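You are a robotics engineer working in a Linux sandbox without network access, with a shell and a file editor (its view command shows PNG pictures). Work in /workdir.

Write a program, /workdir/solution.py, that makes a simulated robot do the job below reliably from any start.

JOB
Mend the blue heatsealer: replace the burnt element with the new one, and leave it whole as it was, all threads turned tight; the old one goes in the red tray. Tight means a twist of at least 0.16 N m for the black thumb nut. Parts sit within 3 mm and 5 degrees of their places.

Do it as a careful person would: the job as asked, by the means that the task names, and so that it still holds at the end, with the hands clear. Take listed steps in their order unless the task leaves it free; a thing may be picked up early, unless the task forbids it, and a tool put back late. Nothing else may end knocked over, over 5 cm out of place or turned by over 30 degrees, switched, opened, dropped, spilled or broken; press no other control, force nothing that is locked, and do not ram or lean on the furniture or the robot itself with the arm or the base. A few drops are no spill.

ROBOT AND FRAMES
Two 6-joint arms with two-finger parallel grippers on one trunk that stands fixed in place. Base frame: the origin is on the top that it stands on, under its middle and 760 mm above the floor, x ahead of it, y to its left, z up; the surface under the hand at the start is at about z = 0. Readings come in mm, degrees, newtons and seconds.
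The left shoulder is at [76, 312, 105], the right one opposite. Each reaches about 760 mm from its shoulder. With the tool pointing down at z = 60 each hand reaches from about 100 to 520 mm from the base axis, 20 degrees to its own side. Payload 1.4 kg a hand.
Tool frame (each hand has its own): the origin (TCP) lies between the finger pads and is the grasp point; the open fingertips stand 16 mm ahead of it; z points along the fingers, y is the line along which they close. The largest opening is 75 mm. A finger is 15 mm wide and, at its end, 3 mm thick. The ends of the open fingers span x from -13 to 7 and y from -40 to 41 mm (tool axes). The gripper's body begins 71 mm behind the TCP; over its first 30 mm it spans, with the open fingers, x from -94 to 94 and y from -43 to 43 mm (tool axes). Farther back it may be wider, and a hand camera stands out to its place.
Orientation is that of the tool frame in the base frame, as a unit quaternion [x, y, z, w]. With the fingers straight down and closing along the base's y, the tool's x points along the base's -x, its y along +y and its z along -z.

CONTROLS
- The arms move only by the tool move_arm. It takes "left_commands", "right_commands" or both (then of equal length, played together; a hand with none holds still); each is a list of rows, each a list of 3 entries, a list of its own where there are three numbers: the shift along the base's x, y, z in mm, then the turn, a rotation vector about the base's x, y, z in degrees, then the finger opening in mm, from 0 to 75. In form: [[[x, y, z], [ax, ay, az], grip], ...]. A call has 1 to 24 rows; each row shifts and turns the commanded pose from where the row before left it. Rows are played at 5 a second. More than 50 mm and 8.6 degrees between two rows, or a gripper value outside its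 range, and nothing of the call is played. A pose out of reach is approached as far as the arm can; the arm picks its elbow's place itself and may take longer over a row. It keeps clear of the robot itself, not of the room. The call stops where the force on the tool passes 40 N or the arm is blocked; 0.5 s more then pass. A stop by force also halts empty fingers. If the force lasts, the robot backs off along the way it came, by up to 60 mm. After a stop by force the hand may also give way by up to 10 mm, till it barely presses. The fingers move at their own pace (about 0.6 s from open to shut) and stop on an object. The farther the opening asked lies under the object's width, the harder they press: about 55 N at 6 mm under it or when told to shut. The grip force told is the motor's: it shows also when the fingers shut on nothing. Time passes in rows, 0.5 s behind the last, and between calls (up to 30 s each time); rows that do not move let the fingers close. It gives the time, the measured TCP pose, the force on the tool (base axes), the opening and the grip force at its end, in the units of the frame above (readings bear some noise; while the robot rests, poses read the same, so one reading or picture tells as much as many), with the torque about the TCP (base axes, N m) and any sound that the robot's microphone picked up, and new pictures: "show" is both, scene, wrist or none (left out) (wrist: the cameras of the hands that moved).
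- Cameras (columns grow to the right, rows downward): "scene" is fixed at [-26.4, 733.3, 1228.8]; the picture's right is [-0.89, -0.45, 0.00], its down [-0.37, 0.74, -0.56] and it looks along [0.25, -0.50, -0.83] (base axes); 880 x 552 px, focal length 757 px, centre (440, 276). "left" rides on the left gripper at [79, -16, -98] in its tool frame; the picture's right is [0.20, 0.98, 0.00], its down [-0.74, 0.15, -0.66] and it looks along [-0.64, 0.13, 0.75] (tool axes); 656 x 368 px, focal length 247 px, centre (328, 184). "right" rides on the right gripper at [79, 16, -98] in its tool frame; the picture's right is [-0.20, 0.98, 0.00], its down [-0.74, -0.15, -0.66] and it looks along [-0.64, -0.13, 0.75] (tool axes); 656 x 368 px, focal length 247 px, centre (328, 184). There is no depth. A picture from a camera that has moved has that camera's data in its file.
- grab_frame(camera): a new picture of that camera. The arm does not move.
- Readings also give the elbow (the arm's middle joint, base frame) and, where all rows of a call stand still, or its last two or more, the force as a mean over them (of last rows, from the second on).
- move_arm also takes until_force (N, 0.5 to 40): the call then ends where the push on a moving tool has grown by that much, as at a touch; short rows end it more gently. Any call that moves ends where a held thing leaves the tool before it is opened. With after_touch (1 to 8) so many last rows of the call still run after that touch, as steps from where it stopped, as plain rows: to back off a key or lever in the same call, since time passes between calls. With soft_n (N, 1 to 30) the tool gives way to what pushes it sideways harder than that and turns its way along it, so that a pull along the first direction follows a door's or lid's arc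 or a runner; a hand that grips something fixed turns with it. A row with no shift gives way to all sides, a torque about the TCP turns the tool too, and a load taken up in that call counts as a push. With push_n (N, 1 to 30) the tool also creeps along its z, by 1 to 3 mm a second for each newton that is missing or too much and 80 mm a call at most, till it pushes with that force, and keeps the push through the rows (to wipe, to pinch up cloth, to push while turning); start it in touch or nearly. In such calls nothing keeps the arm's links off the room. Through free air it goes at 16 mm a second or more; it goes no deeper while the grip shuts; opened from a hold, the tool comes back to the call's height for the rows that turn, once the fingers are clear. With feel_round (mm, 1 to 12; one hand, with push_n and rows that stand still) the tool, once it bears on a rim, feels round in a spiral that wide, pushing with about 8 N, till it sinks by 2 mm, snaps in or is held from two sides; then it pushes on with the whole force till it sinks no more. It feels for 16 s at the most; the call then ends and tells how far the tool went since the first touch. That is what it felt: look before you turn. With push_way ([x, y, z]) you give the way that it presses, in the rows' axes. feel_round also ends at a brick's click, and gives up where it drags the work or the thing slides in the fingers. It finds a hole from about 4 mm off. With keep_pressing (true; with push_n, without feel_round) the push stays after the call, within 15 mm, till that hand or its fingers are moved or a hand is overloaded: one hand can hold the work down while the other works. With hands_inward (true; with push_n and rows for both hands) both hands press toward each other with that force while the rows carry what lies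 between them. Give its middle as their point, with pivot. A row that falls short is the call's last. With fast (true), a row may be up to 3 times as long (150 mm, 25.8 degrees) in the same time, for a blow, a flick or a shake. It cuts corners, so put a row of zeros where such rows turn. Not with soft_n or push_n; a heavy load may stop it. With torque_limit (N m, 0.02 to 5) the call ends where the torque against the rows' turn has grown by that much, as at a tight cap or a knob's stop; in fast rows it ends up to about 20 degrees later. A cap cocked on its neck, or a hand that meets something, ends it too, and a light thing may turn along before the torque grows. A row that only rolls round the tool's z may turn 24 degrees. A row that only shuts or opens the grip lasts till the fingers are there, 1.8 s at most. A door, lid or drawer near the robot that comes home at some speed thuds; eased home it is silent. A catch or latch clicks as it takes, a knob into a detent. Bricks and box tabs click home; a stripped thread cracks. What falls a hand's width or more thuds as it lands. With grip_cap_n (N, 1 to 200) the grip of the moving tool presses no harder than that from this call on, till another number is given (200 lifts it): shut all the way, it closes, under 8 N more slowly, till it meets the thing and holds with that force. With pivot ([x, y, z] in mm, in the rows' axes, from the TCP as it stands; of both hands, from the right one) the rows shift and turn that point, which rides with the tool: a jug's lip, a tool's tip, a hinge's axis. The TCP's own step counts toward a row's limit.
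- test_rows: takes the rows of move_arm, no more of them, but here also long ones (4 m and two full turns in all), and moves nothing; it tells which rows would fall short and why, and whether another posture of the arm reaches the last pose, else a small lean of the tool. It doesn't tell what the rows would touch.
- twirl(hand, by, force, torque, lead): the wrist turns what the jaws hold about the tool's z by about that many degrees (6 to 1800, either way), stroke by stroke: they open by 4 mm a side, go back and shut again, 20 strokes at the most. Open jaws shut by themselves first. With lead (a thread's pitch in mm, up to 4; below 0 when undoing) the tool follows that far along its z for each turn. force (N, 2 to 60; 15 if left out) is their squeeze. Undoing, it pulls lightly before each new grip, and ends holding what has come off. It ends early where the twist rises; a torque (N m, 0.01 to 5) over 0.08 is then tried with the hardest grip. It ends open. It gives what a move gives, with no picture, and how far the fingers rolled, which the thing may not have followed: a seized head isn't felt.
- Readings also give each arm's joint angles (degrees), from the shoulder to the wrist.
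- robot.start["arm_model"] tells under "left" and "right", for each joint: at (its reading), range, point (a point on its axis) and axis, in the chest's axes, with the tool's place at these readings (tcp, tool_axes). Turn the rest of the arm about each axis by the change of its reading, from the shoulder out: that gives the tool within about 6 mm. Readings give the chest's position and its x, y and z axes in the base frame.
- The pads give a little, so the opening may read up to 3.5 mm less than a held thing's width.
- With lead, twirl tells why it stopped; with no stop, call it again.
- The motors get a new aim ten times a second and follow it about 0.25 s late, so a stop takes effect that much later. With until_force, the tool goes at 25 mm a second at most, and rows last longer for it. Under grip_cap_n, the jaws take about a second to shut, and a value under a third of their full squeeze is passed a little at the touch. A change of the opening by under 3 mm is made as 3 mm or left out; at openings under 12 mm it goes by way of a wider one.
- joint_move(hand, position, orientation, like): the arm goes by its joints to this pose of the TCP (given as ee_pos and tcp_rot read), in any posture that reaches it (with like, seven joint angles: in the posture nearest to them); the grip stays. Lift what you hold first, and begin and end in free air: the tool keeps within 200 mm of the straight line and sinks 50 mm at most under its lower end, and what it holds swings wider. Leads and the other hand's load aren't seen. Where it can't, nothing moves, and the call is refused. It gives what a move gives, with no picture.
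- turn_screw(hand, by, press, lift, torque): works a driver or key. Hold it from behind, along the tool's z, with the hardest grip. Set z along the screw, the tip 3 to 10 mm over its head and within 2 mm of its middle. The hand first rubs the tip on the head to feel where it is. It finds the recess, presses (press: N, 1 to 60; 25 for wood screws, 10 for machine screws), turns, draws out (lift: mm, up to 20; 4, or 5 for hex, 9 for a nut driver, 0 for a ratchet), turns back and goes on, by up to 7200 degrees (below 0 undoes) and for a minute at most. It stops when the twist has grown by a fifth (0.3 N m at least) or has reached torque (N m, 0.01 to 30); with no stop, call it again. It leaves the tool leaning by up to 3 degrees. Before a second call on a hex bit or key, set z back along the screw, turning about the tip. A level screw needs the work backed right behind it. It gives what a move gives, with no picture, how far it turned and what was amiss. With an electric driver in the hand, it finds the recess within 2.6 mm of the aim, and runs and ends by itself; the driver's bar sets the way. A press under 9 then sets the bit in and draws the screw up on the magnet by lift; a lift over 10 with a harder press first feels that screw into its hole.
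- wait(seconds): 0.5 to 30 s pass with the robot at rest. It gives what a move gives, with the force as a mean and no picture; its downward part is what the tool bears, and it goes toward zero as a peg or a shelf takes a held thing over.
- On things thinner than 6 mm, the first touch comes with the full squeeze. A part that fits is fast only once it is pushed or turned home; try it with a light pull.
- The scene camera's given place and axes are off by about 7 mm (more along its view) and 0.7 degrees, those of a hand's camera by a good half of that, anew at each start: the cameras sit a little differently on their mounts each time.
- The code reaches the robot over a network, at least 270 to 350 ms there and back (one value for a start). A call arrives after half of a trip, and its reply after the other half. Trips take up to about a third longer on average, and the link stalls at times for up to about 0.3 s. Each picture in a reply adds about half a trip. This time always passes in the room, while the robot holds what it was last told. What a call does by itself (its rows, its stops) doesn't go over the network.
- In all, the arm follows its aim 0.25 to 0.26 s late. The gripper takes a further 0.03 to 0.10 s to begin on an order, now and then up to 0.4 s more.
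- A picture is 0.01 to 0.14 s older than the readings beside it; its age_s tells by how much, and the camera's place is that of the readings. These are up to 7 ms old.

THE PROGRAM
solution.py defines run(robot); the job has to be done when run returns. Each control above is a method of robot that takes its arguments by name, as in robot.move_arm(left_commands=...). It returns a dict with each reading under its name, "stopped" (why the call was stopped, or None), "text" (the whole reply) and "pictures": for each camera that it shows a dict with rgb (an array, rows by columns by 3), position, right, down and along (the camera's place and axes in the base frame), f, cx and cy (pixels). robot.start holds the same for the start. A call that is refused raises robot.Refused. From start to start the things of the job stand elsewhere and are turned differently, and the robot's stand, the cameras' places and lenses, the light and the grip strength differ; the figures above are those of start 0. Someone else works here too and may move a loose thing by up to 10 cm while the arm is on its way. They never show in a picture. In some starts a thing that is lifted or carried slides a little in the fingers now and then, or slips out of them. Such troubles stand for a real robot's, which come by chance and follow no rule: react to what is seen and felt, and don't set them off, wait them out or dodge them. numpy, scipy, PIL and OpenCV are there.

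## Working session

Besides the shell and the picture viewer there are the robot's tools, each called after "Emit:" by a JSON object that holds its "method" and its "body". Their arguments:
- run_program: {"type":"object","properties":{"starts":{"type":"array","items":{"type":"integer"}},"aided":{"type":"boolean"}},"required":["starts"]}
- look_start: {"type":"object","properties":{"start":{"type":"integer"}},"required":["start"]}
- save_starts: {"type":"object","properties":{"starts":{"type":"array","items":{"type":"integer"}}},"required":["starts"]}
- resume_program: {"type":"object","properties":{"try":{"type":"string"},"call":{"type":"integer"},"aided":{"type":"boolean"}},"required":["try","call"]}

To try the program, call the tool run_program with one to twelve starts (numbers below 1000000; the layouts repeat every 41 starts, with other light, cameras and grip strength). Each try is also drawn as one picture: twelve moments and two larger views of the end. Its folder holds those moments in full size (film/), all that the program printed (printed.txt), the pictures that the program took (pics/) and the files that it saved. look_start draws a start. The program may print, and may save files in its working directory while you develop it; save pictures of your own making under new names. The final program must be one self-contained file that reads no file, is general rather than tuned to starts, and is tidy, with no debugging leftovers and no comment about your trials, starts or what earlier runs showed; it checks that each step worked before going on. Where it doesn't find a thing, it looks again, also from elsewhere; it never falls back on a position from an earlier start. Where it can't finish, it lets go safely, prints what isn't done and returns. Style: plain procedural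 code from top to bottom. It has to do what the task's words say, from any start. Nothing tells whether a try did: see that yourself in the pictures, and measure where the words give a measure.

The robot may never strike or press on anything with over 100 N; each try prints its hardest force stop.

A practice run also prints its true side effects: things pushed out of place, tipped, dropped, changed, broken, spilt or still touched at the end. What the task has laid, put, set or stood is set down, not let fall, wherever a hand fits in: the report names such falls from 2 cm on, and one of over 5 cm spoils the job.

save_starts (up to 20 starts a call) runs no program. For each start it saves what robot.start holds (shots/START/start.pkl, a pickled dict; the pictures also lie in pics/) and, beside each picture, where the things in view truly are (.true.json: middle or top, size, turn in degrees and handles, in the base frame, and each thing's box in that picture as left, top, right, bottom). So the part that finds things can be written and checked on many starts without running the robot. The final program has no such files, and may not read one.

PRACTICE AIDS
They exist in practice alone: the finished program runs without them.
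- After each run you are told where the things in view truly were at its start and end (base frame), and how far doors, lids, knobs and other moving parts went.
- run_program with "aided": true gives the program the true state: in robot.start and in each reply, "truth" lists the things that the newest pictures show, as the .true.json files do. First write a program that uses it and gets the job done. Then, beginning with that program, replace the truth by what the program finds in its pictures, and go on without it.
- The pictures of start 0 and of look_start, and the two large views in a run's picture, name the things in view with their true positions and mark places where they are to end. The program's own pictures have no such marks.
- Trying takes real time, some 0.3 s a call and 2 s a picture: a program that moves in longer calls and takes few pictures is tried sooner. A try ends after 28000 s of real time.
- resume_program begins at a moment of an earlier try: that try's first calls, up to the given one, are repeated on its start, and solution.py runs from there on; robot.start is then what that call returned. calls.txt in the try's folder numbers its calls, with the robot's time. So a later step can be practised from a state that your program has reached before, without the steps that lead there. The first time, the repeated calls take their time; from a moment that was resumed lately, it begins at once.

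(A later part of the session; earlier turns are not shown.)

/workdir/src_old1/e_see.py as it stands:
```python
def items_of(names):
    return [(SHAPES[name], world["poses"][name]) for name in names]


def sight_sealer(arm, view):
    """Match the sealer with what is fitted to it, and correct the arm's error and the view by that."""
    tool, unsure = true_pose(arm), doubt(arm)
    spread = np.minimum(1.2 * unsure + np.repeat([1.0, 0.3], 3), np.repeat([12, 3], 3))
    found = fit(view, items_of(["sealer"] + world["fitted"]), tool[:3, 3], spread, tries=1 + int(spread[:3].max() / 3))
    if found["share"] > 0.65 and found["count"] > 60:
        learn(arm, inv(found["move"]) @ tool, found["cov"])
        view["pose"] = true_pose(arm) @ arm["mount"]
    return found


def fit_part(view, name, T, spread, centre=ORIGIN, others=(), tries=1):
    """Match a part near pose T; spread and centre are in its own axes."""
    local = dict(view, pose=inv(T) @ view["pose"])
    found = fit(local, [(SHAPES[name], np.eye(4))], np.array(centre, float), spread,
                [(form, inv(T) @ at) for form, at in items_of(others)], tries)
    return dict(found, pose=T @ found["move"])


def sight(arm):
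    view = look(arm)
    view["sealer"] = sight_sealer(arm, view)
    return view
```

```bash
cd /workdir && cat src/d_arm.py src/e_plan.py
```

```text
# ---------------------------------------------------------------- arms
# A hand's joints are kept as its readings give them. The true tool pose is the read one plus an
# error that is learnt from the pictures as a Gaussian process over the joints.

JOINTS = [0, 1, 3, 4, 5, 6]
FRICTION_LAG = np.array([0.28, 0.72, 0.62, 0.35, 0.32, 0.42])
JOINT_PLAY, JOINT_ERROR, FOOT_ERROR = 0.15, 2.0, np.array([10, 10, 10, 1.2, 1.2, 1.2])
POSTURE = np.array([25.0, 25, 80, 70, 90, 0])
world = {}


def chain(arm, q):
    """The read tool pose at joints q, its rates by the joints, and a point on each joint's axis."""
    T, axes, points = pose(arm["chest"]), [], []
    for axis, point, turn in zip(arm["axes"], arm["points"], q - arm["zero"]):
        axes.append(T[:3, :3] @ axis)
        points.append(apply(T, point))
        T = T @ twist(np.r_[ORIGIN, axis * turn], point)
    T, axes, points = T @ arm["tool"], np.array(axes), np.array(points)
    return T, np.c_[np.radians(np.cross(axes, T[:3, 3] - points)), axes].T, points


def solve(arm, T, q):
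    """Joints for a read pose, regardless of their limits; None where the arm is too short."""
    for _ in range(30):
        at, rates, _ = chain(arm, q)
        miss = gap(T, at)
        if np.abs(miss).max() < 0.005:
            return q
        step = np.linalg.solve(rates.T @ rates + 1e-4 * np.eye(6), rates.T @ miss)
        q = q + step * min(1.0, 25 / np.abs(step).max())
    return None


def error_terms(arm, q, play):
    T, rates, _ = chain(arm, q)
    lever = np.radians(np.cross(np.eye(3), T[:3, 3] - arm["foot"])).T
    foot = np.block([[np.eye(3), lever], [np.zeros((3, 3)), np.eye(3)]]) * FOOT_ERROR
    tool = np.kron(np.diag([0.7, 0.3]), T[:3, :3])
    basis = np.c_[JOINT_ERROR * rates, foot, tool, 0.015 * rates * (q - POSTURE), 0.1 * rates * play]
    return {"q": q, "pose": T, "rates": rates, "basis": basis, "travel": arm["travel"] + np.abs(q - arm["q"])}


def error_kernel(a, b):
    joint = (0.12 ** 2 * np.exp(-((a["q"] - b["q"]) ** 2).sum() / 1800)
             + 0.08 ** 2 * np.exp(-np.abs(a["travel"] - b["travel"])))
    return a["basis"] @ b["basis"].T + (a["rates"] * joint) @ b["rates"].T


def arm_error(arm, q):
    terms = error_terms(arm, q, np.clip(arm["play"] + (q - arm["q"]) / JOINT_PLAY, -1, 1))
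    return sum((error_kernel(terms, seen) @ seen["weight"] for seen in arm["seen"]), np.zeros(6)), terms


def true_pose(arm, q=None):
    error, terms = arm_error(arm, arm["q"] if q is None else q)
    return twist(error, terms["pose"][:3, 3]) @ terms["pose"]


def learn(arm, T, cov):
    """Take in that the tool truly is at pose T now."""
    new = error_terms(arm, arm["q"], arm["play"])
    new.update(error=gap(T, new["pose"]), noise=cov + np.diag([0.1] * 3 + [0.05] * 3) ** 2)
    seen = arm["seen"] = arm["seen"][:8] + arm["seen"][8:][-40:] + [new]
    K = np.block([[error_kernel(a, b) + (a["noise"] if a is b else 0) for b in seen] for a in seen])
    arm["inverse"] = np.linalg.inv(K)
    for one, weight in zip(seen, (arm["inverse"] @ np.concatenate([s["error"] for s in seen])).reshape(-1, 6)):
        one["weight"] = weight


def doubt(arm):
    """Standard deviations of the tool's true pose."""
    terms = error_terms(arm, arm["q"], arm["play"])
    known = np.hstack([np.zeros((6, 0))] + [error_kernel(terms, seen) for seen in arm["seen"]])
    return np.sqrt(np.diag(error_kernel(terms, terms) - known @ arm["inverse"] @ known.T))


def bearing(arm, point):
    return np.degrees(np.arctan2(point[1] - arm["foot"][1], point[0] - arm["foot"][0]))


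def joints_for(arm, T, margin=1.5, rounds=3):
    """Joint readings at which the tool truly is at pose T; None if that is out of reach."""
    way = bearing(arm, T[:3, 3])
    q = solve(arm, T, np.r_[way, POSTURE[1:5], wrap(way + 180 - yaw_of(T))])
    for _ in range(rounds):
        if q is None:
            return None
        error = arm_error(arm, q)[0]
        q = solve(arm, pose(T[:3, 3] - error[:3], rot(-error[3:]) @ T[:3, :3]), q)
    if q is None or (q < arm["range"][:, 0] + margin).any() or (q > arm["range"][:, 1] - margin).any():
        return None
    return q


def take_readings(reply):
    for arm in world["arms"].values():
        hand = arm["hand"]
        T = pose(reply[hand + "_ee_pos"], Rotation.from_quat(reply[hand + "_tcp_rot"]).as_matrix())
        q = solve(arm, T, np.array(reply[hand + "_joint angles"])[JOINTS])
        step = q - arm.get("q", q)
        arm.update(q=q, opening=reply[hand + "_opening"], force=np.array(reply[hand + "_contact_force"]),
                   torque=np.array(reply[hand + "_torque"]), squeeze=reply[hand + "_grip_force"],
                   play=np.clip(arm["play"] + step / JOINT_PLAY, -1, 1), travel=arm["travel"] + np.abs(step))


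def set_up(robot):
    world.clear()
    world.update(robot=robot, arms={}, poses={}, near={}, fallen=set(), jammed=set(), refuted=[], fixtures=[], turns={},
                 busy=None, fitted=["burnt element", "cover", "frame", "end nut", "hinge nut"])
    for hand in ("left", "right"):
        model, chest = robot.start["arm_model"][hand], np.array(robot.start["chest position"])
        axes, points = unit(np.array(model["axis"])[JOINTS]), np.array(model["point"])[JOINTS]
        tool = pose(model["tcp"], Rotation.from_matrix(np.array(model["tool_axes"]).T).as_matrix())
        world["arms"][hand] = {
            "hand": hand, "chest": chest, "axes": axes, "points": points, "tool": tool, "foot": chest + points[0],
            "zero": np.array(model["at"])[JOINTS], "range": np.array(model["range"])[JOINTS], "seen": [],
            "play": np.zeros(6), "travel": np.zeros(6), "sag": np.zeros(6), "mount": mount_pose(hand, np.zeros(6)),
            "inverse": np.zeros((0, 0)), "grip": 75.0, "held": None, "hold": None}
    take_readings(robot.start)
    for arm in world["arms"].values():
        aim_here(arm)


def aim_here(arm):
    arm.update(command=arm["q"], aim=chain(arm, arm["q"])[0])


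def send(arm, commands, grip=None, **options):
    """Play one row for each set of joint commands."""
    commands = np.clip(commands, arm["range"][:, 0] + 0.6, arm["range"][:, 1] - 0.6)
    grip = float(arm["grip"] if grip is None else grip)
    for first in range(0, len(commands), 24):
        rows, aim = [], arm["aim"]
        for command in commands[first:first + 24]:
            step = gap(chain(arm, command)[0], aim).round(1)
            aim = twist(step, aim[:3, 3]) @ aim
            rows.append([step[:3].tolist(), step[3:].tolist(), grip])
        reply = world["robot"].move_arm(**{arm["hand"] + "_commands": rows}, **options)
        take_readings(reply)
        arm.update(command=command, aim=aim, grip=grip)
        short = "out of reach" in reply["text"]
        if reply["stopped"] or short:
            aim_here(arm)
        check_hold(arm, reply["stopped"] or "")
        if short and np.abs(command - arm["q"]).max() > 6:
            raise Trouble("the %s hand fell short" % arm["hand"])
        if reply["stopped"]:
            break
    return reply


def check_hold(arm, stop):
    name = arm["held"]
    if name:
        note(name, true_pose(arm) @ arm["hold"])
        if "left the tool" in stop or arm["opening"] < GRIPS[name][0] - 5:
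            arm["held"] = None
            world["fallen"].add(name)
            forget(name)
            raise Trouble("the %s slipped out of the fingers" % name)


def lead(arm, stops, last, pace, turn):
    """Commands from last through the joint stops, leading by what friction holds each joint back."""
    commands, lag = [], last - stops[0]
    for start, stop in zip(stops, stops[1:]):
        way = stop - start
        lag = np.where(np.abs(way) > 0.1, arm["sag"] + np.sign(way) * FRICTION_LAG * np.minimum(0.5 + np.abs(way), 0.9), lag)
        move = chain(arm, (start + stop) / 2)[1] @ (stop + lag - last)
        count = int(1 + max(np.linalg.norm(move[:3]) / pace, np.linalg.norm(move[3:]) / turn))
        commands += list(np.linspace(last, stop + lag, count + 1)[1:])
        last = commands[-1]
    return commands


def drive(arm, stops, pace=35.0, free=True, **options):
    """Go through the joint stops. A move through free air also shows how far the joints sag."""
    stops = [arm["q"], *stops]
    reply = send(arm, lead(arm, stops, arm["command"], pace, min(7.0, pace / 3)), **options)
    if reply["stopped"]:
        raise Trouble("the %s arm was stopped on its way" % arm["hand"])
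    if free:
        moved = np.abs(stops[-1] - stops[-2]) > 1
        arm["sag"] = np.clip(arm["sag"] + 0.25 * moved * np.clip(stops[-1] - arm["q"], -1, 1), -1.5, 1.5)
    return reply


def hand_pose(place, heading, pitch=0.0):
    """Fingers down, the camera looking toward heading; pitch leans the fingers toward heading."""
    return pose(place, rot(EZ * heading) @ rot(-EY * pitch) @ np.diag([-1.0, 1, -1]))


def reach(arm, T):
    q = joints_for(arm, T)
    if q is None:
        raise Trouble("the %s hand cannot reach where it has to" % arm["hand"])
    return q


def go(arm, *poses, **options):
    return drive(arm, [reach(arm, T) for T in poses], **options)


def settle(arm, T, within=0.5, height=1.0, points=ORIGIN[None], rounds=25):
    """Creep to pose T until the given points of the tool are within so many mm of their places."""
    for _ in range(rounds):
        miss = apply(true_pose(arm), points) - apply(T, points)
        if np.linalg.norm(miss[:, :2], axis=1).max() < within and np.abs(miss[:, 2]).max() < height:
            return True
        way, lag = reach(arm, T) - arm["q"], arm["command"] - arm["q"] - arm["sag"]
        slack = (np.abs(way) > 0.06) & (lag * np.sign(way) < 0.6 * FRICTION_LAG)
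        lag = np.where(slack, 0.6 * FRICTION_LAG * np.sign(way), np.clip(lag, -2 * FRICTION_LAG, 2 * FRICTION_LAG))
        send(arm, [arm["q"] + arm["sag"] + lag + 0.7 * np.clip(way, -2, 2)])
    return False


def set_grip(arm, opening):
    return send(arm, [arm["command"]], opening)


def look(arm):
    reply = send(arm, [arm["command"]], show="wrist")
    view = make_view(reply["pictures"][arm["hand"]], true_pose(arm) @ arm["mount"])
    view["mask"] = finger_mask(arm["hand"], view, arm["mount"], arm["opening"])
    return view


# ---------------------------------------------------------------- keeping clear

RAISED_ARM = pose((169.6, 0, 72), rot(-EY * 58))
SEALER_BULK = [(np.eye(4), solid) for solid in (
    box(164, 40, 0, DECK, 31.5), box(20, 31, 0, 102, 174), box(11, 6, 19, 42, -78, 46), box(2, 2, 0, 72, PIN_X),
    box(2, 2, 0, 72, -PIN_X), box(3, 3, 0, 78, STUD_X), box(3, 3, 0, 78, -STUD_X))]
SEALER_BULK += [(RAISED_ARM, solid) for solid in (
    box(151, 19, -12, 12, 151), box(93, 6, 0, 23, 179), box(45, 26, -31, -12, 272))]
LEAFLET = pose((0, -85, 0), rot(EX * 30)), box(280, 100, 0, 320, 20, -100)
ROBOT_BULK = [box(120, 55, 0, 1500, -65)] + [solid for s in (-1, 1) for solid in (
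    box(48, 48, 0, 150, 70, s * 300), box(38, 100, 0, 6, 60, s * 300))]
FINGER_BALLS = 20


def room_at(points, skip=()):
    """The distance from each point to the nearest known thing, but for those named in skip."""
    poses = world["poses"]
    bulk = [(np.eye(4), solid) for solid in ROBOT_BULK] + [(T, solid) for name, T, solid in world["fixtures"] if name not in skip]
    for name in all_but(*skip):
        form = SHAPES[name]
        if name == "sealer":
            bulk += [(poses[name] @ T, solid) for T, solid in SEALER_BULK + [LEAFLET] * ("leaflet" not in skip)]
        else:
            bulk += [(poses[name], solid) for solid in (form["solids"] if name == "tray" else [("box", form["low"], form["high"])])]
    room = points[..., 2] + 1000 * ("table" in skip)
    rows = points.reshape(-1, 3).T.astype(np.float32)
    for T, (_, low, high) in bulk:
        T = inv(T @ pose((low + high) / 2)).astype(np.float32)
        beyond = np.abs(T[:3, :3] @ rows + T[:3, 3:]) - np.float32((high - low) / 2)[:, None]
        distance = np.sqrt((np.maximum(beyond, 0) ** 2).sum(0)) + np.minimum(beyond.max(0), 0)
        room = np.minimum(room, distance.reshape(room.shape))
    return room


def hand_balls(hand, opening):
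    """Balls (x, y, z, radius) in the tool frame that cover the gripper and its camera."""
    half = opening / 2
    balls = [(x, s * (half + y), z, r) for s in (-1, 1) for x, y, z, r in
             ((0, 2, 9, 7), (-1, 2, -9, 9), (-16, 1, -12, 9), (-2, 5, -28, 11), (-25, 3, -29, 12), (-2, 11, -45, 12),
              (-36, 7, -46, 16), (-5, 12, -62, 16), (-42, 12, -64, 17), (-78, 12, -66, 16))]
    balls += [(x, y, -85, 17) for x in (-80, -44, -8) for y in (-29, 0, 29)]
    balls += [(-44, 0, z, 31) for z in (-115, -145, -175)] + [(25, 8, -100, 10), (55, 13, -103, 10), (86, 17, -106, 19)]
    return np.array(balls, float) * (1, 1 if hand == "right" else -1, 1, 1)


def arm_balls(arm, Q, opening):
    """Centres and radii of balls that cover the arm from its fingers back, for each row of joints in Q."""
    weights = sum((seen["basis"][:, :12].T @ seen["weight"] for seen in arm["seen"]), np.zeros(12))
    T, links = twist(weights[6:] * FOOT_ERROR, arm["foot"]) @ pose(arm["chest"]), []
    for axis, point, turns in zip(arm["axes"], arm["points"], (Q + JOINT_ERROR * weights[:6] - arm["zero"]).T):
        step = np.tile(np.eye(4), (len(Q), 1, 1))
        step[:, :3, :3] = Rotation.from_rotvec(np.outer(turns, axis), degrees=True).as_matrix()
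        step[:, :3, 3] = point - step[:, :3, :3] @ point
        T = T @ step
        links.append(T)
    _, shoulder, elbow, wrist, motor, roll = arm["points"]
    bend = elbow + 60 * rot(-76 * arm["axes"][2]) @ unit(wrist - elbow)
    outward = arm["axes"][4] * np.sign((motor - roll) @ arm["axes"][4])
    hand = hand_balls(arm["hand"], opening)
    covers = ((5, apply(arm["tool"], hand[:, :3]), hand[:, 3]),
              (3, [motor, motor + 35 * outward], [34, 34]),
              (2, np.linspace(bend, wrist, 8), [42] + [33] * 6 + [42]),
              (1, np.linspace(shoulder, elbow, 4)[2:], [36, 50]))
    centres = [np.einsum("mij,nj->mni", links[link][:, :3], np.c_[points, np.ones(len(points))]) for link, points, _ in covers]
    return np.concatenate(centres, 1).astype(np.float32), np.concatenate([radii for _, _, radii in covers])


def clearances(arm, Q, opening=None, skip=()):
    """For each row of joints, the room between each ball of the arm and the nearest obstacle."""
    centres, radii = arm_balls(arm, Q, opening or arm["opening"])
    other = world["arms"]["left" if arm["hand"] == "right" else "right"]
    far, sizes = arm_balls(other, other["q"][None], other["opening"])
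    room = (cdist(centres.reshape(-1, 3), far[0]) - sizes).min(1).reshape(len(Q), -1)
    return np.minimum(room, room_at(centres, [arm["held"], *skip])) - radii


def usable(arm, tools, opening, skip=(), least=(-2, 6)):
    """Whether the hand can take these poses, with the least room at its fingers and elsewhere."""
    stops = []
    for T in tools:
        stops.append(joints_for(arm, T, 3))
        if stops[-1] is None:
            return False
    room = clearances(arm, np.array(stops), opening, skip)
    return room[:, :FINGER_BALLS].min() > least[0] and room[:, FINGER_BALLS:].min() > least[1]


def path_costs(arm, knots, count):
    """Cost and least room of paths through joint knots: short and roomy is cheap."""
    share = (np.arange(count)[:, None] + 0.5) / count
    ways = np.diff(knots, axis=1)
    room = clearances(arm, (knots[:, :-1, None] + ways[:, :, None] * share).reshape(-1, 6))
    room = room.reshape(*ways.shape[:2], count, -1)
    lengths = np.linalg.norm(ways * (6, 6, 5, 3, 3, 2), axis=2)
    crowding = np.exp(-np.maximum(room, -30) / 7).sum(3).mean(2)
    return (lengths * (1 + 15 * crowding) + 0.002 * lengths ** 2).sum(1), room.min((1, 2, 3))


def plan(arm, goal):
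    """Joint stops that lead to the goal with room to spare."""
    straight = np.linspace(arm["q"], goal, 5)
    ends = clearances(arm, straight[[0, -1]]).min()
    if path_costs(arm, straight[None], 16)[1][0] >= min(ends - 1, 30):
        return [goal]
    rng, found = np.random.default_rng(0), []
    for attempt in range(6):
        best = straight[None]
        for scatter in np.geomspace(18 + 4 * attempt, 1.5, 12):
            knots = best[rng.integers(len(best), size=100)]
            shifts = rng.normal(size=(100, 3, 6)) * 0.6 + rng.normal(size=(100, 1, 6)) * 0.8
            knots[:, 1:-1] += scatter * shifts * (1, 1, 1, 1, 0.5, 2) * (rng.random((100, 1, 6)) < 0.6)
            knots[:, 1:-1] = np.clip(knots[:, 1:-1], arm["range"][:, 0] + 3, arm["range"][:, 1] - 3)
            knots[:, 1:-1, 4] = np.clip(knots[:, 1:-1, 4], 50, 130)
            knots = np.r_[best, knots]
            best = knots[np.argsort(path_costs(arm, knots, 7)[0])[:6]]
        cost, room = path_costs(arm, best[:1], 40)
        if room[0] >= min(ends - 2, 12):
            found.append((cost[0], best[0]))
            if len(found) == 2 or room[0] >= min(ends - 1, 25):
                break
    if not found:
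        raise Trouble("the %s arm finds no free way" % arm["hand"])
    return list(min(found, key=lambda one: one[0])[1][1:])


def travel(arm, T, **options):
    drive(arm, plan(arm, reach(arm, T)), **options)


def low_way(arm, start, goal, detour):
    """Cost and poses of a way for the held part that runs as low as the things under it allow."""
    name, grip = arm["held"], inv(arm["hold"])
    ways = [bearing(arm, (T @ grip)[:3, 3]) for T in (start, goal)]
    turn = wrap(yaw_of(goal) - ways[1]) - wrap(yaw_of(start) - ways[0]) + ways[1] - ways[0]
    length = np.linalg.norm((goal - start)[:2, 3]) + np.linalg.norm(detour) + abs(turn) * 1.5
    share = np.linspace(0, 1, int(length / 11) + 3)
    lean = rotvec(level(start)[:3, :3].T @ start[:3, :3])
    track = np.array([flat(*(start + s * (goal - start))[:2, 3] + np.sin(np.pi * s) * detour, 0, yaw_of(start) + s * turn)
                      @ pose(ORIGIN, rot(lean * (1 - s))) for s in share])
    hand = hand_balls(arm["hand"], arm["opening"])
    points, radii = np.r_[SHAPES[name]["skin"], apply(grip, hand[:, :3])], np.r_[0 * SHAPES[name]["skin"][:, 0], hand[:, 3]]
    heights = np.arange(0, 141, 4.0)
    spots = points @ track[:, :3, :3].transpose(0, 2, 1) + track[:, None, :3, 3]
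    room = (room_at(spots[:, None] + heights[:, None, None] * EZ, [name]) - radii).min(2)
    room[0, heights < start[2, 3]] = room[-1, heights < goal[2, 3]] = -99
    rise = np.pad((room >= np.minimum(11, room.max(1) - 0.5)[:, None]).argmax(1), 1, "edge")
    rise = np.max([rise[:-2], rise[1:-1], rise[2:]], 0)
    tight = np.maximum(11 - room[np.arange(len(rise)), rise], 0)
    cost = length + 0.15 * heights[rise].sum() + 10 * (tight ** 2).sum() + 5000 * (tight.max() > 8)
    return cost, [raised(T, height) for T, height in zip(track, heights[rise])]


def carry(arm, goal):
    """Carry the held part to a little above the goal."""
    start, grip = true_pose(arm) @ arm["hold"], inv(arm["hold"])
    detours = [np.zeros(2)] + [size * rot(EZ * angle)[:2, 0] for size in (45, 100) for angle in range(0, 360, 60)]
    for cost, way in sorted((low_way(arm, start, goal, detour) for detour in detours), key=lambda one: one[0]):
        stops = [joints_for(arm, T @ grip) for T in way]
        stops = [q for q in stops[:2] if q is not None] + stops[2:]
        if cost < 5000 and all(q is not None for q in stops) and clearances(arm, np.array(stops)).min() > 2:
            return drive(arm, stops, pace=16)
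    raise Trouble("there is no free way for the %s" % arm["held"])
```

```bash
cd /workdir && cat src/e_see.py src/f_handle.py
```

```text
# ---------------------------------------------------------------- seeing the things
# world["poses"] holds the things whose poses are known, world["near"] where each was last, and
# world["fitted"] the parts that sit on the sealer.

def note(name, T):
    world["poses"][name] = world["near"][name] = T


def forget(name):
    world["poses"].pop(name, None)
    if name in world["fitted"]:
        world["fitted"].remove(name)


def items(names):
    return [(SHAPES[name], world["poses"][name]) for name in names]


def all_but(*names):
    return [name for name in world["poses"] if name not in names]


def seat_of(name):
    return world["poses"]["sealer"] @ SEATS[name]


def place_sealer(T):
    """Note the sealer, standing level, with what is fitted to it."""
    T = flat(*T[:2, 3], 0, yaw_of(T))
    move = T @ inv(world["poses"].get("sealer", np.eye(4)))
    for name in world["fitted"]:
        note(name, move @ world["poses"].get(name, SEATS[name]))
    note("sealer", T)


def search_sealer(view, near, reach):
    """The sealer's pose as this view has it, or None."""
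    parts = [(SHAPES[name], SEATS.get(name, np.eye(4))) for name in ["sealer"] + world["fitted"]]
    edges = np.concatenate([np.c_[apply(T, form["edges"][:, :3]), form["edges"][:, 3:]] for form, T in parts])
    whole, hits = dict(SHAPES["sealer"], edges=edges, covers=parts), []
    guesses = scatter(view, near, reach, [0], (0, 180))
    for T in search(view, whole, guesses, np.array([1.5, 1, 0.5, 0.2, 0.15, 0.5])):
        found = fit(view, [(form, T @ at) for form, at in parts], T[:3, 3], [8, 8, 8, 2.5, 2.5, 2.5], tries=2)
        if found["share"] > 0.68 and found["count"] > 200:
            hits.append((found["score"], found["move"] @ T))
    return max(hits, key=lambda hit: hit[0])[1] if hits else None


def match_sealer(view, tool, spread):
    shown = ["sealer"] + world["fitted"]
    return fit(view, items(shown), tool[:3, 3], spread, items(all_but(*shown)), 1 + int(spread[:3].max() / 3))


def sight_sealer(arm, view):
    """Correct the arm's error, and the view, by the sealer. Tells whether it was seen."""
    tool, sealer = true_pose(arm), world["poses"]["sealer"]
    spread = np.minimum(1.2 * doubt(arm) + np.repeat([1.0, 0.3], 3), np.repeat([12, 3], 3))
    found = match_sealer(view, tool, spread)
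    least = 50 if arm["seen"] else 200
    if found["share"] < 0.68 and in_picture(view, apply(sealer, grid((-100, 0, 100), [0], [DECK]))).sum() > 1:
        seen = search_sealer(view, sealer[:3, 3], 130)
        if seen is None:
            return False
        if len(arm["seen"]) > 3 and np.linalg.norm(gap(seen, sealer)[:2]) > 8:
            place_sealer(seen)
        else:
            tool = sealer @ inv(seen) @ tool
        found = match_sealer(dict(view, pose=tool @ arm["mount"]), tool, np.minimum(spread, np.repeat([3, 1], 3)))
    if found["share"] < 0.68 or found["count"] < least:
        return False
    learn(arm, inv(found["move"]) @ tool, found["cov"])
    view["pose"] = true_pose(arm) @ arm["mount"]
    return True


def sight_held(arm, view):
    """Measure how the held part lies in the fingers. A swivel too small to be sure of is left out."""
    name, tool = arm["held"], true_pose(arm)
    T, pads, others = tool @ arm["hold"], apply(inv(arm["hold"]), 12 * EZ), items(all_but(name))
    found = fit_part(view, name, T, [8, 0.6, 5, 0.8, 8, 0.4], others, pads, 3)
    if abs(found["twist"][4]) < (5 if name in NUTS else 2 if "element" in name else 0.7):
        found = fit_part(view, name, T, [6, 0.6, 4, 0.8, 0.05, 0.4], others, pads, 3)
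    if found["share"] > 0.6:
        arm["hold"] = inv(tool) @ found["pose"]
    note(name, tool @ arm["hold"])


def sight(arm):
    view = look(arm)
    view["sealer"] = sight_sealer(arm, view)
    if arm["held"]:
        sight_held(arm, view)
    return view


def convincing(view, name, found, least):
    return (found["share"] > least and found["count"] > (20 if name in NUTS else 60)
            and tint_scores(view, SHAPES[name], found["pose"][None])[0] > 0.15)


def check_part(view, name, wide=1.0):
    """Measure a part near where it should be. Tells whether it is there."""
    spread = np.array([3, 3, 1.5, 1.5, 1.5, 1] if name in NUTS else [3, 3, 1.5, 1.5, 1, 1.5]) * wide
    found = fit_part(view, name, world["poses"][name], spread, items(all_but(name)), tries=2)
    there = convincing(view, name, found, 0.62 if name in NUTS else 0.72)
    if there:
        note(name, found["pose"])
    return there


def toppled(name, guesses):
    """The level guesses, put on a side, aslant or on top of something at random."""
    rng, count = np.random.default_rng(0), len(guesses)
    half = (SHAPES[name]["high"] - SHAPES[name]["low"]) / 2
    roll = rng.choice([0, 0, 90, 180] if name in NUTS else [0, 0, 90] if half[1] < 10 else [0], count)
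    pitch = rng.uniform(0, 35, count) * (rng.random(count) < 0.5) * rng.random(count)
    x, y, _ = apply(inv(world["poses"]["sealer"]), guesses[:, :3, 3]).T
    ground = DECK * ((np.abs(y) < 42) & (np.abs(x - 25) < 160)) + rng.uniform(0, 20, count) * (rng.random(count) < 0.6)
    lie = np.tile(np.eye(4), (count, 1, 1))
    lie[:, :3, :3] = Rotation.from_euler("xy", np.c_[roll, pitch], degrees=True).as_matrix()
    lie[:, 2, 3] = ground + np.abs(lie[:, 2, :3]) @ half - guesses[:, 2, 3]
    return guesses @ lie @ pose(-EZ * half[2])


def plausible(name, T):
    """Whether the part could rest there: on something, not in it, and not where it was sought in vain."""
    place = T[:3, 3]
    twins = [world["poses"][other][:3, 3] for other in all_but(name) if other.split()[-1] == name.split()[-1]]
    tried = [spot for sought, spot in world["refuted"] if sought == name and np.linalg.norm(spot - place) < 15]
    room = room_at(apply(T, SHAPES[name]["skin"]), [name, "leaflet"]).min()
    middle = room_at(apply(T, EZ[None] * SHAPES[name]["high"][2] / 2), [name, "leaflet"] + list(SEATS))[0]
    resting = -9 < room < 9 or name == "new element" and abs(room - REST_TOP) < 5
    return (resting and middle > -4 and len(tried) < 2 and all(np.linalg.norm((twin - place)[:2]) > 15 for twin in twins)
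            and min(np.linalg.norm(place - arm["foot"]) for arm in world["arms"].values()) < 640)


def search_tray(view, guesses):
    """Lay the tray's outline over the red in the view. Tells whether the two agree."""
    red, rng = tint_maps(view)["red"], np.random.default_rng(0)

    def covered(T, swell=1.0):
        corners = project(view, apply(T, TRAY_HULL * swell)).round().astype(np.int32)
        values = red[cv2.fillConvexPoly(np.zeros(red.shape, np.uint8), cv2.convexHull(corners), 1) > 0]
        return np.array([values.sum(), np.count_nonzero(values)])

    best = list(guesses[np.argsort(-tint_scores(view, SHAPES["tray"], guesses))[:100]])
    for size in np.geomspace(30, 0.5, 12):
        best = sorted(best, key=lambda T: -covered(T)[0])[:8]
        best += [T @ flat(*rng.normal(size=4) * size * (1, 0.3, 0, 0.25)) for T in best for _ in range(10)]
    inside = covered(best[0])
    around = covered(best[0], (1.2, 1.5, 1)) - inside
    there = inside[0] > max(0.5 * inside[1], 2000) and around[0] < -0.7 * around[1]
    if there:
        note("tray", best[0])
    return there


def search_part(view, name, radius, centre=None):
    """Search the view for a thing around the centre, or where it was last. Tells whether it was found."""
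    heights = [0, REST_TOP] if name == "new element" else [0, TRAY_FLOOR] if name == "burnt element" else [0]
    guesses = scatter(view, world["near"][name][:3, 3] if centre is None else centre, radius, heights)
    if name == "tray":
        return len(guesses) > 200 and search_tray(view, guesses)
    ways = [(guesses, [1.5, 1, 0.1, 0.05, 0.03, 0.6], [5, 4, 0.7, 0.5, 0.3, 3], 0.05)]
    if name in world["fallen"]:
        pitch = 2 if name in NUTS else 0.5
        ways.append((toppled(name, guesses), [1.5, 1, 0.7, 1.5, pitch, 0.6], [5, 4, 5, 6, 2 + 2 * pitch, 3], 0))
    hits = []
    for guesses, slack, spread, bonus in ways:
        for T in search(view, SHAPES[name], guesses, np.array(slack)):
            found = fit_part(view, name, T, spread, items(all_but(name)), tries=2)
            if convincing(view, name, found, 0.72) and plausible(name, found["pose"]):
                hits.append((found["score"] + bonus + 0.1 * np.log(found["count"]), found["pose"]))
    if hits:
        note(name, max(hits, key=lambda hit: hit[0])[1])
    return bool(hits)


def refute(name):
    world["refuted"].append((name, world["poses"][name][:3, 3]))
    forget(name)


def keep_track(view):
    """Follow the loose things in view that someone has moved."""
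    for name in all_but("sealer", *world["fitted"], *[arm["held"] for arm in world["arms"].values()]):
        T = world["poses"][name]
        close = np.linalg.norm((T - view["pose"])[:3, 3]) < 400
        if close and in_picture(view, apply(T, SHAPES[name]["skin"])).mean() > 0.6:
            if name == "tray" or fit_part(view, name, T, [3, 3, 2, 1, 1, 1.5], items(all_but(name)))["share"] < 0.45:
                search_part(view, name, 130)


# ---------------------------------------------------------------- finding, taking and setting down

HOVER, GAPE, PINCH, PAD_HEIGHT = 35.0, 16.0, 12.0, 5.0
PARKING = {"frame": (95, 168), "cover": (40, 100), "burnt element": (-170, 95), "new element": (-170, 95),
           "end nut": (-190, 10), "hinge nut": (185, 95)}


def go_to_see(arm, point, turn=0):
    """Bring the camera to where it sees the point from afar. Tells whether it could."""
    for swerve, pitch, far in product((0, 20, -20), (20, 32, 8, -5), (280, 230, 340)):
        T = hand_pose(ORIGIN, bearing(arm, point) + turn + swerve, pitch)
        T[:3, 3] = point - apply(T @ arm["mount"], far * unit(np.array([0, -0.38, 1])))
        if usable(arm, [T], 75, least=(40, 35)):
            travel(arm, T, grip=arm["grip"] if arm["held"] else 75)
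            return True
    return False


def look_again(arm, name, turn):
    """Whether a view from another side bears out a find."""
    place = world["poses"][name][:3, 3]
    for other in sorted((turn - 40, turn + 40), key=abs):
        if go_to_see(arm, place, other) and search_part(sight(arm), name, 50, place):
            return True
    refute(name)
    return False


def find(arm, name):
    """Look for a thing where it was last, from several sides, and then all over the table."""
    near = world["near"][name][:3, 3] * (1, 1, 0)
    spots = sorted(grid((220, 340, 460), range(-420, 421, 120), [0]), key=lambda spot: np.linalg.norm(spot - near))
    for count, (point, turn) in enumerate([(near, turn) for turn in (0, 50, -50)] + [(spot, 0) for spot in spots]):
        if count > 2 and name in SEATS:
            world["fallen"].add(name)
        if go_to_see(arm, point, turn) and search_part(sight(arm), name, 200, point) and look_again(arm, name, turn):
            return
    raise Trouble("the %s is nowhere to be seen" % name)


def resting_pose(name):
    T = world["poses"][name]
    return level(T) if tilt_of(T) < (12 if name in NUTS else 2.5) else T


def grip_choices(arm, name):
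    """Pairs of a turn that leaves the part looking the same and the tool's pose on it, the best first."""
    width, height, along = GRIPS[name]
    T = world["poses"][name]
    ahead = bearing(arm, T[:3, 3]) - yaw_of(T)
    if name in NUTS:
        return [(flat(0, 0, 0, ahead + turn), hand_pose(EZ * height, 0, pitch))
                for pitch in (10, 22, -5) for turn in sorted(range(-100, 101, 20), key=abs)]
    roll = np.degrees(8 / (width + GAPE))
    leans = [np.eye(4)] + [twist(np.array([0, 0, 3.3, s * roll, 0, 0]), PAD_HEIGHT * EZ) for s in (-1, 1)]
    return [(flat(0, 0, 0, turn), lean @ hand_pose((x, 0, height), 0, pitch))
            for places in ((along, -25), (0, -60, 30)) for lean in leans for x in places for pitch in (20, 10, 30, 0)
            for turn in sorted((0, 180), key=lambda turn: abs(wrap(turn - ahead)))]


def squared(grip):
    """The grip once the shutting fingers have rolled the part square to themselves."""
    return twist(np.r_[ORIGIN, -np.degrees(np.arcsin(grip[2, 1])) * EX], PAD_HEIGHT * EZ) @ grip


def can_grip(arm, name, tool):
    skip = [name] + ["rest"] * (name == "new element") + ["frame"] * bool(name in NUTS and tool[2, 3] > DECK)
    return usable(arm, [tool, raised(tool, HOVER)], GRIPS[name][0] + GAPE, skip)


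def choose_grip(arm, name, goal):
    """The tool's pose on the part; if it can be, one that also serves at the goal."""
    T = resting_pose(name)
    if tilt_of(T) > 50:
        raise Trouble("the %s has toppled over" % name)
    for goals in ([] if goal is None else [[goal]]) + [[]]:
        for turn, grip in grip_choices(arm, name):
            if can_grip(arm, name, T @ turn @ grip) and all(can_grip(arm, name, at @ squared(grip)) for at in goals):
                note(name, world["poses"][name] @ turn)
                return grip
    raise Trouble("the %s hand cannot get at the %s" % (arm["hand"], name))


def confirm(view, name):
    """Measure the part in a close view; where it is gone, search the view for it."""
    if check_part(view, name) or check_part(view, name, 3):
        return True
    refute(name)
    search_part(view, name, 130)
    return False


def approach(arm, name, goal=None):
    """Bring the open hand over the part and measure it. Gives the tool's pose on the part."""
    for _ in range(6):
        if name not in world["poses"]:
            find(arm, name)
        grip = choose_grip(arm, name, goal)
        before = resting_pose(name)
        travel(arm, raised(before @ grip, HOVER), grip=GRIPS[name][0] + GAPE)
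        if confirm(sight(arm), name) and np.abs(gap(resting_pose(name), before)).max() < 5:
            world["refuted"].clear()
            return grip
    raise Trouble("the %s cannot be made out" % name)


def take(arm, name, grip):
    """Take the part that the hand hovers over, and lift it a little."""
    width = GRIPS[name][0]
    go(arm, raised(resting_pose(name) @ grip, 13))
    if not confirm(sight(arm), name):
        raise Trouble("the %s is not where it was" % name)
    tool = resting_pose(name) @ grip
    go(arm, raised(tool, 1), pace=5)
    settle(arm, tool, 0.8, 0.9, apply(inv(grip), [[-60, 0, 0], [60, 0, 0]] if name not in NUTS else [ORIGIN]), 10)
    set_grip(arm, max(width - PINCH, 0))
    if not width - 4 < arm["opening"] < width + 3:
        raise Trouble("the fingers missed the %s" % name)
    hold(arm, name, inv(squared(grip)))
    go(arm, raised(tool, 21 if seated(name) else 8), pace=4, free=False)
    sight(arm)


def hold(arm, name, lie):
    if name in world["fitted"]:
        world["fitted"].remove(name)
    world["fallen"].discard(name)
    arm.update(held=name, hold=lie)


def release(arm):
    """Open the fingers, rise, and see that the part lies where it was let go."""
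    name, arm["held"] = arm["held"], None
    set_grip(arm, GRIPS[name][0] + GAPE)
    go(arm, raised(true_pose(arm), HOVER), pace=12)
    if not confirm(sight(arm), name):
        raise Trouble("the %s did not stay where it was put" % name)


def free_round(name, T):
    return room_at(apply(T, SHAPES[name]["skin"]), [name, "table"]).min()


def lowest_height(arm):
    """The height at which the held part lies level when it or the fingertips meet the ground."""
    return max(0.0, -apply(inv(arm["hold"]), [[-6, 0, 13], [5, 0, 15]])[:, 2].min())


def parking_place(arm):
    """A free place on the table for the held part, from which it can be taken again."""
    name, sealer = arm["held"], world["poses"]["sealer"]
    wish = np.array([*PARKING[name], lowest_height(arm)])
    for shift in sorted(grid(range(-300, 301, 15), range(-90, 151, 10), [0]), key=np.linalg.norm):
        T = sealer @ pose(wish + shift)
        turns = [bearing(arm, T[:3, 3]) - yaw_of(T) + turn for turn in (0, -30, 30, -60, 60)] if name in NUTS else [0]
        if free_round(name, T) > 20:
            for goal in (T @ flat(0, 0, 0, turn) for turn in turns):
                if usable(arm, [raised(goal, up) @ inv(arm["hold"]) for up in (0, HOVER)], GRIPS[name][0] + GAPE, least=(-2, 11)):
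                    return goal
    raise Trouble("there is no free place for the %s" % name)


def place_in_tray(arm):
    for x, turn in product((0, 12, -12), (0, 180)):
        goal = world["poses"]["tray"] @ flat(x, 0, TRAY_FLOOR + lowest_height(arm), turn)
        if usable(arm, [raised(goal, up) @ inv(arm["hold"]) for up in (0, HOVER)], 12 + GAPE, ["leaflet"]):
            return goal
    raise Trouble("the tray is out of reach")


def set_down(arm, choose_place):
    """Carry the held part to its place, see that the place is still there and free, and set it down."""
    goal = choose_place(arm)
    for _ in range(4):
        carry(arm, goal)
        view = sight(arm)
        if choose_place is place_in_tray and not search_part(view, "tray", 150):
            forget("tray")
            raise Trouble("the tray is not where it was")
        keep_track(view)
        last, goal = goal, choose_place(arm)
        if np.abs(gap(goal, last)).max() < 8:
            go(arm, raised(goal, 4) @ inv(arm["hold"]), pace=6)
            go(arm, raised(goal, -3) @ inv(arm["hold"]), pace=3, free=False)
            return release(arm)
    raise Trouble("the place for the %s keeps changing" % arm["held"])


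# ---------------------------------------------------------------- fitting a part
# A long part goes on with its near end first. For each part: how far its ends are from its middle,
# the height over its seat at which it meets its pins or studs, and the height at which it rests.

ENTRIES = {"new element": (PIN_X, 12.0, 0.0), "burnt element": (PIN_X, 12.0, 0.0), "cover": (84.0, 7.5, 0.0),
           "frame": (STUD_X, 15.5, 0.0), "end nut": (1.0, 12.5, 4.8), "hinge nut": (1.0, 12.5, 4.8)}


def ends_off(name, T):
    """How far the near and the far end of a part at pose T are from their seats."""
    ends = np.outer((-1, 1), EX) * ENTRIES[name][0]
    local = apply(inv(seat_of(name)) @ T, ends)
    return local[np.argsort(local[:, 0])] - ends


def seated(name):
    """Whether the part is at its seat; a nut may be anywhere up its stud."""
    T = world["poses"][name]
    off = np.abs(ends_off(name, T))
    if name in NUTS:
        return np.linalg.norm(off.mean(0)[:2]) < 3 and off[:, 2].mean() < 8 and tilt_of(T) < 12
    return off[:, :2].max() < 2.3 and off[:, 2].max() < 2 and tilt_of(T) < 4


def over_seat(name, seat, near, far):
    """The pose with the part's ends at these offsets from their seats."""
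    near, far = np.array(near, float), np.array(far, float)
    slope = np.degrees((far - near) / (2 * ENTRIES[name][0])) * (name not in NUTS)
    return seat @ pose((near + far) / 2, rot((0, -slope[2], slope[1])))


def creep(arm, T, within, rounds):
    """Bring the held part to pose T, minding its ends."""
    ends = apply(arm["hold"], np.outer((-1, 1), EX) * ENTRIES[arm["held"]][0])
    return settle(arm, T @ inv(arm["hold"]), within, 0.9, ends, rounds)


def sink(arm, seat, start, end):
    """Lower the held part's ends from one pair of heights to another, feeling about where one catches."""
    name = arm["held"]

    def down():
        return (ends_off(name, true_pose(arm) @ arm["hold"])[:, 2] < np.add(end, (2.2, 5))).all()

    for near, far in np.linspace(start, end, 2 + int(np.subtract(start, end).max() / 2.5))[1:]:
        creep(arm, over_seat(name, seat, EZ * near, EZ * far), 0.9, 3)
    sight(arm)
    for size, angle in product((1.2, 2.2), (90, 270, 0, 180)):
        if down():
            break
        shift = size * rot(EZ * angle)[:, 0]
        creep(arm, over_seat(name, seat, shift * (start[0] > end[0]) + EZ * (end[0] - 1), shift + EZ * (end[1] - 1)), 0.5, 3)
        if down():
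            sight(arm)
    return down()


def ease_in(arm, seat):
    """Put the held part on its pins or studs and lower it until it rests."""
    name = arm["held"]
    _, entry, bottom = ENTRIES[name]
    lean = 0 if name in NUTS else 7
    stages = [(entry + 1.5, entry + 1.5 + lean), (entry - 5.5, entry - 5.5 + lean), (entry - 5.5, entry - 5.5), (bottom, bottom)]
    for _ in range(3):
        go(arm, over_seat(name, seat, EZ * (entry + 6), EZ * (entry + 6 + lean)) @ inv(arm["hold"]), pace=5, free=False)
        for within in (1.0, 0.45):
            sight(arm)
            creep(arm, over_seat(name, seat, EZ * stages[0][0], EZ * stages[0][1]), within, 14)
        if all(sink(arm, seat, start, end) for start, end in zip(stages, stages[1:]) if start != end):
            return
    raise Trouble("the %s does not go on" % name)
```

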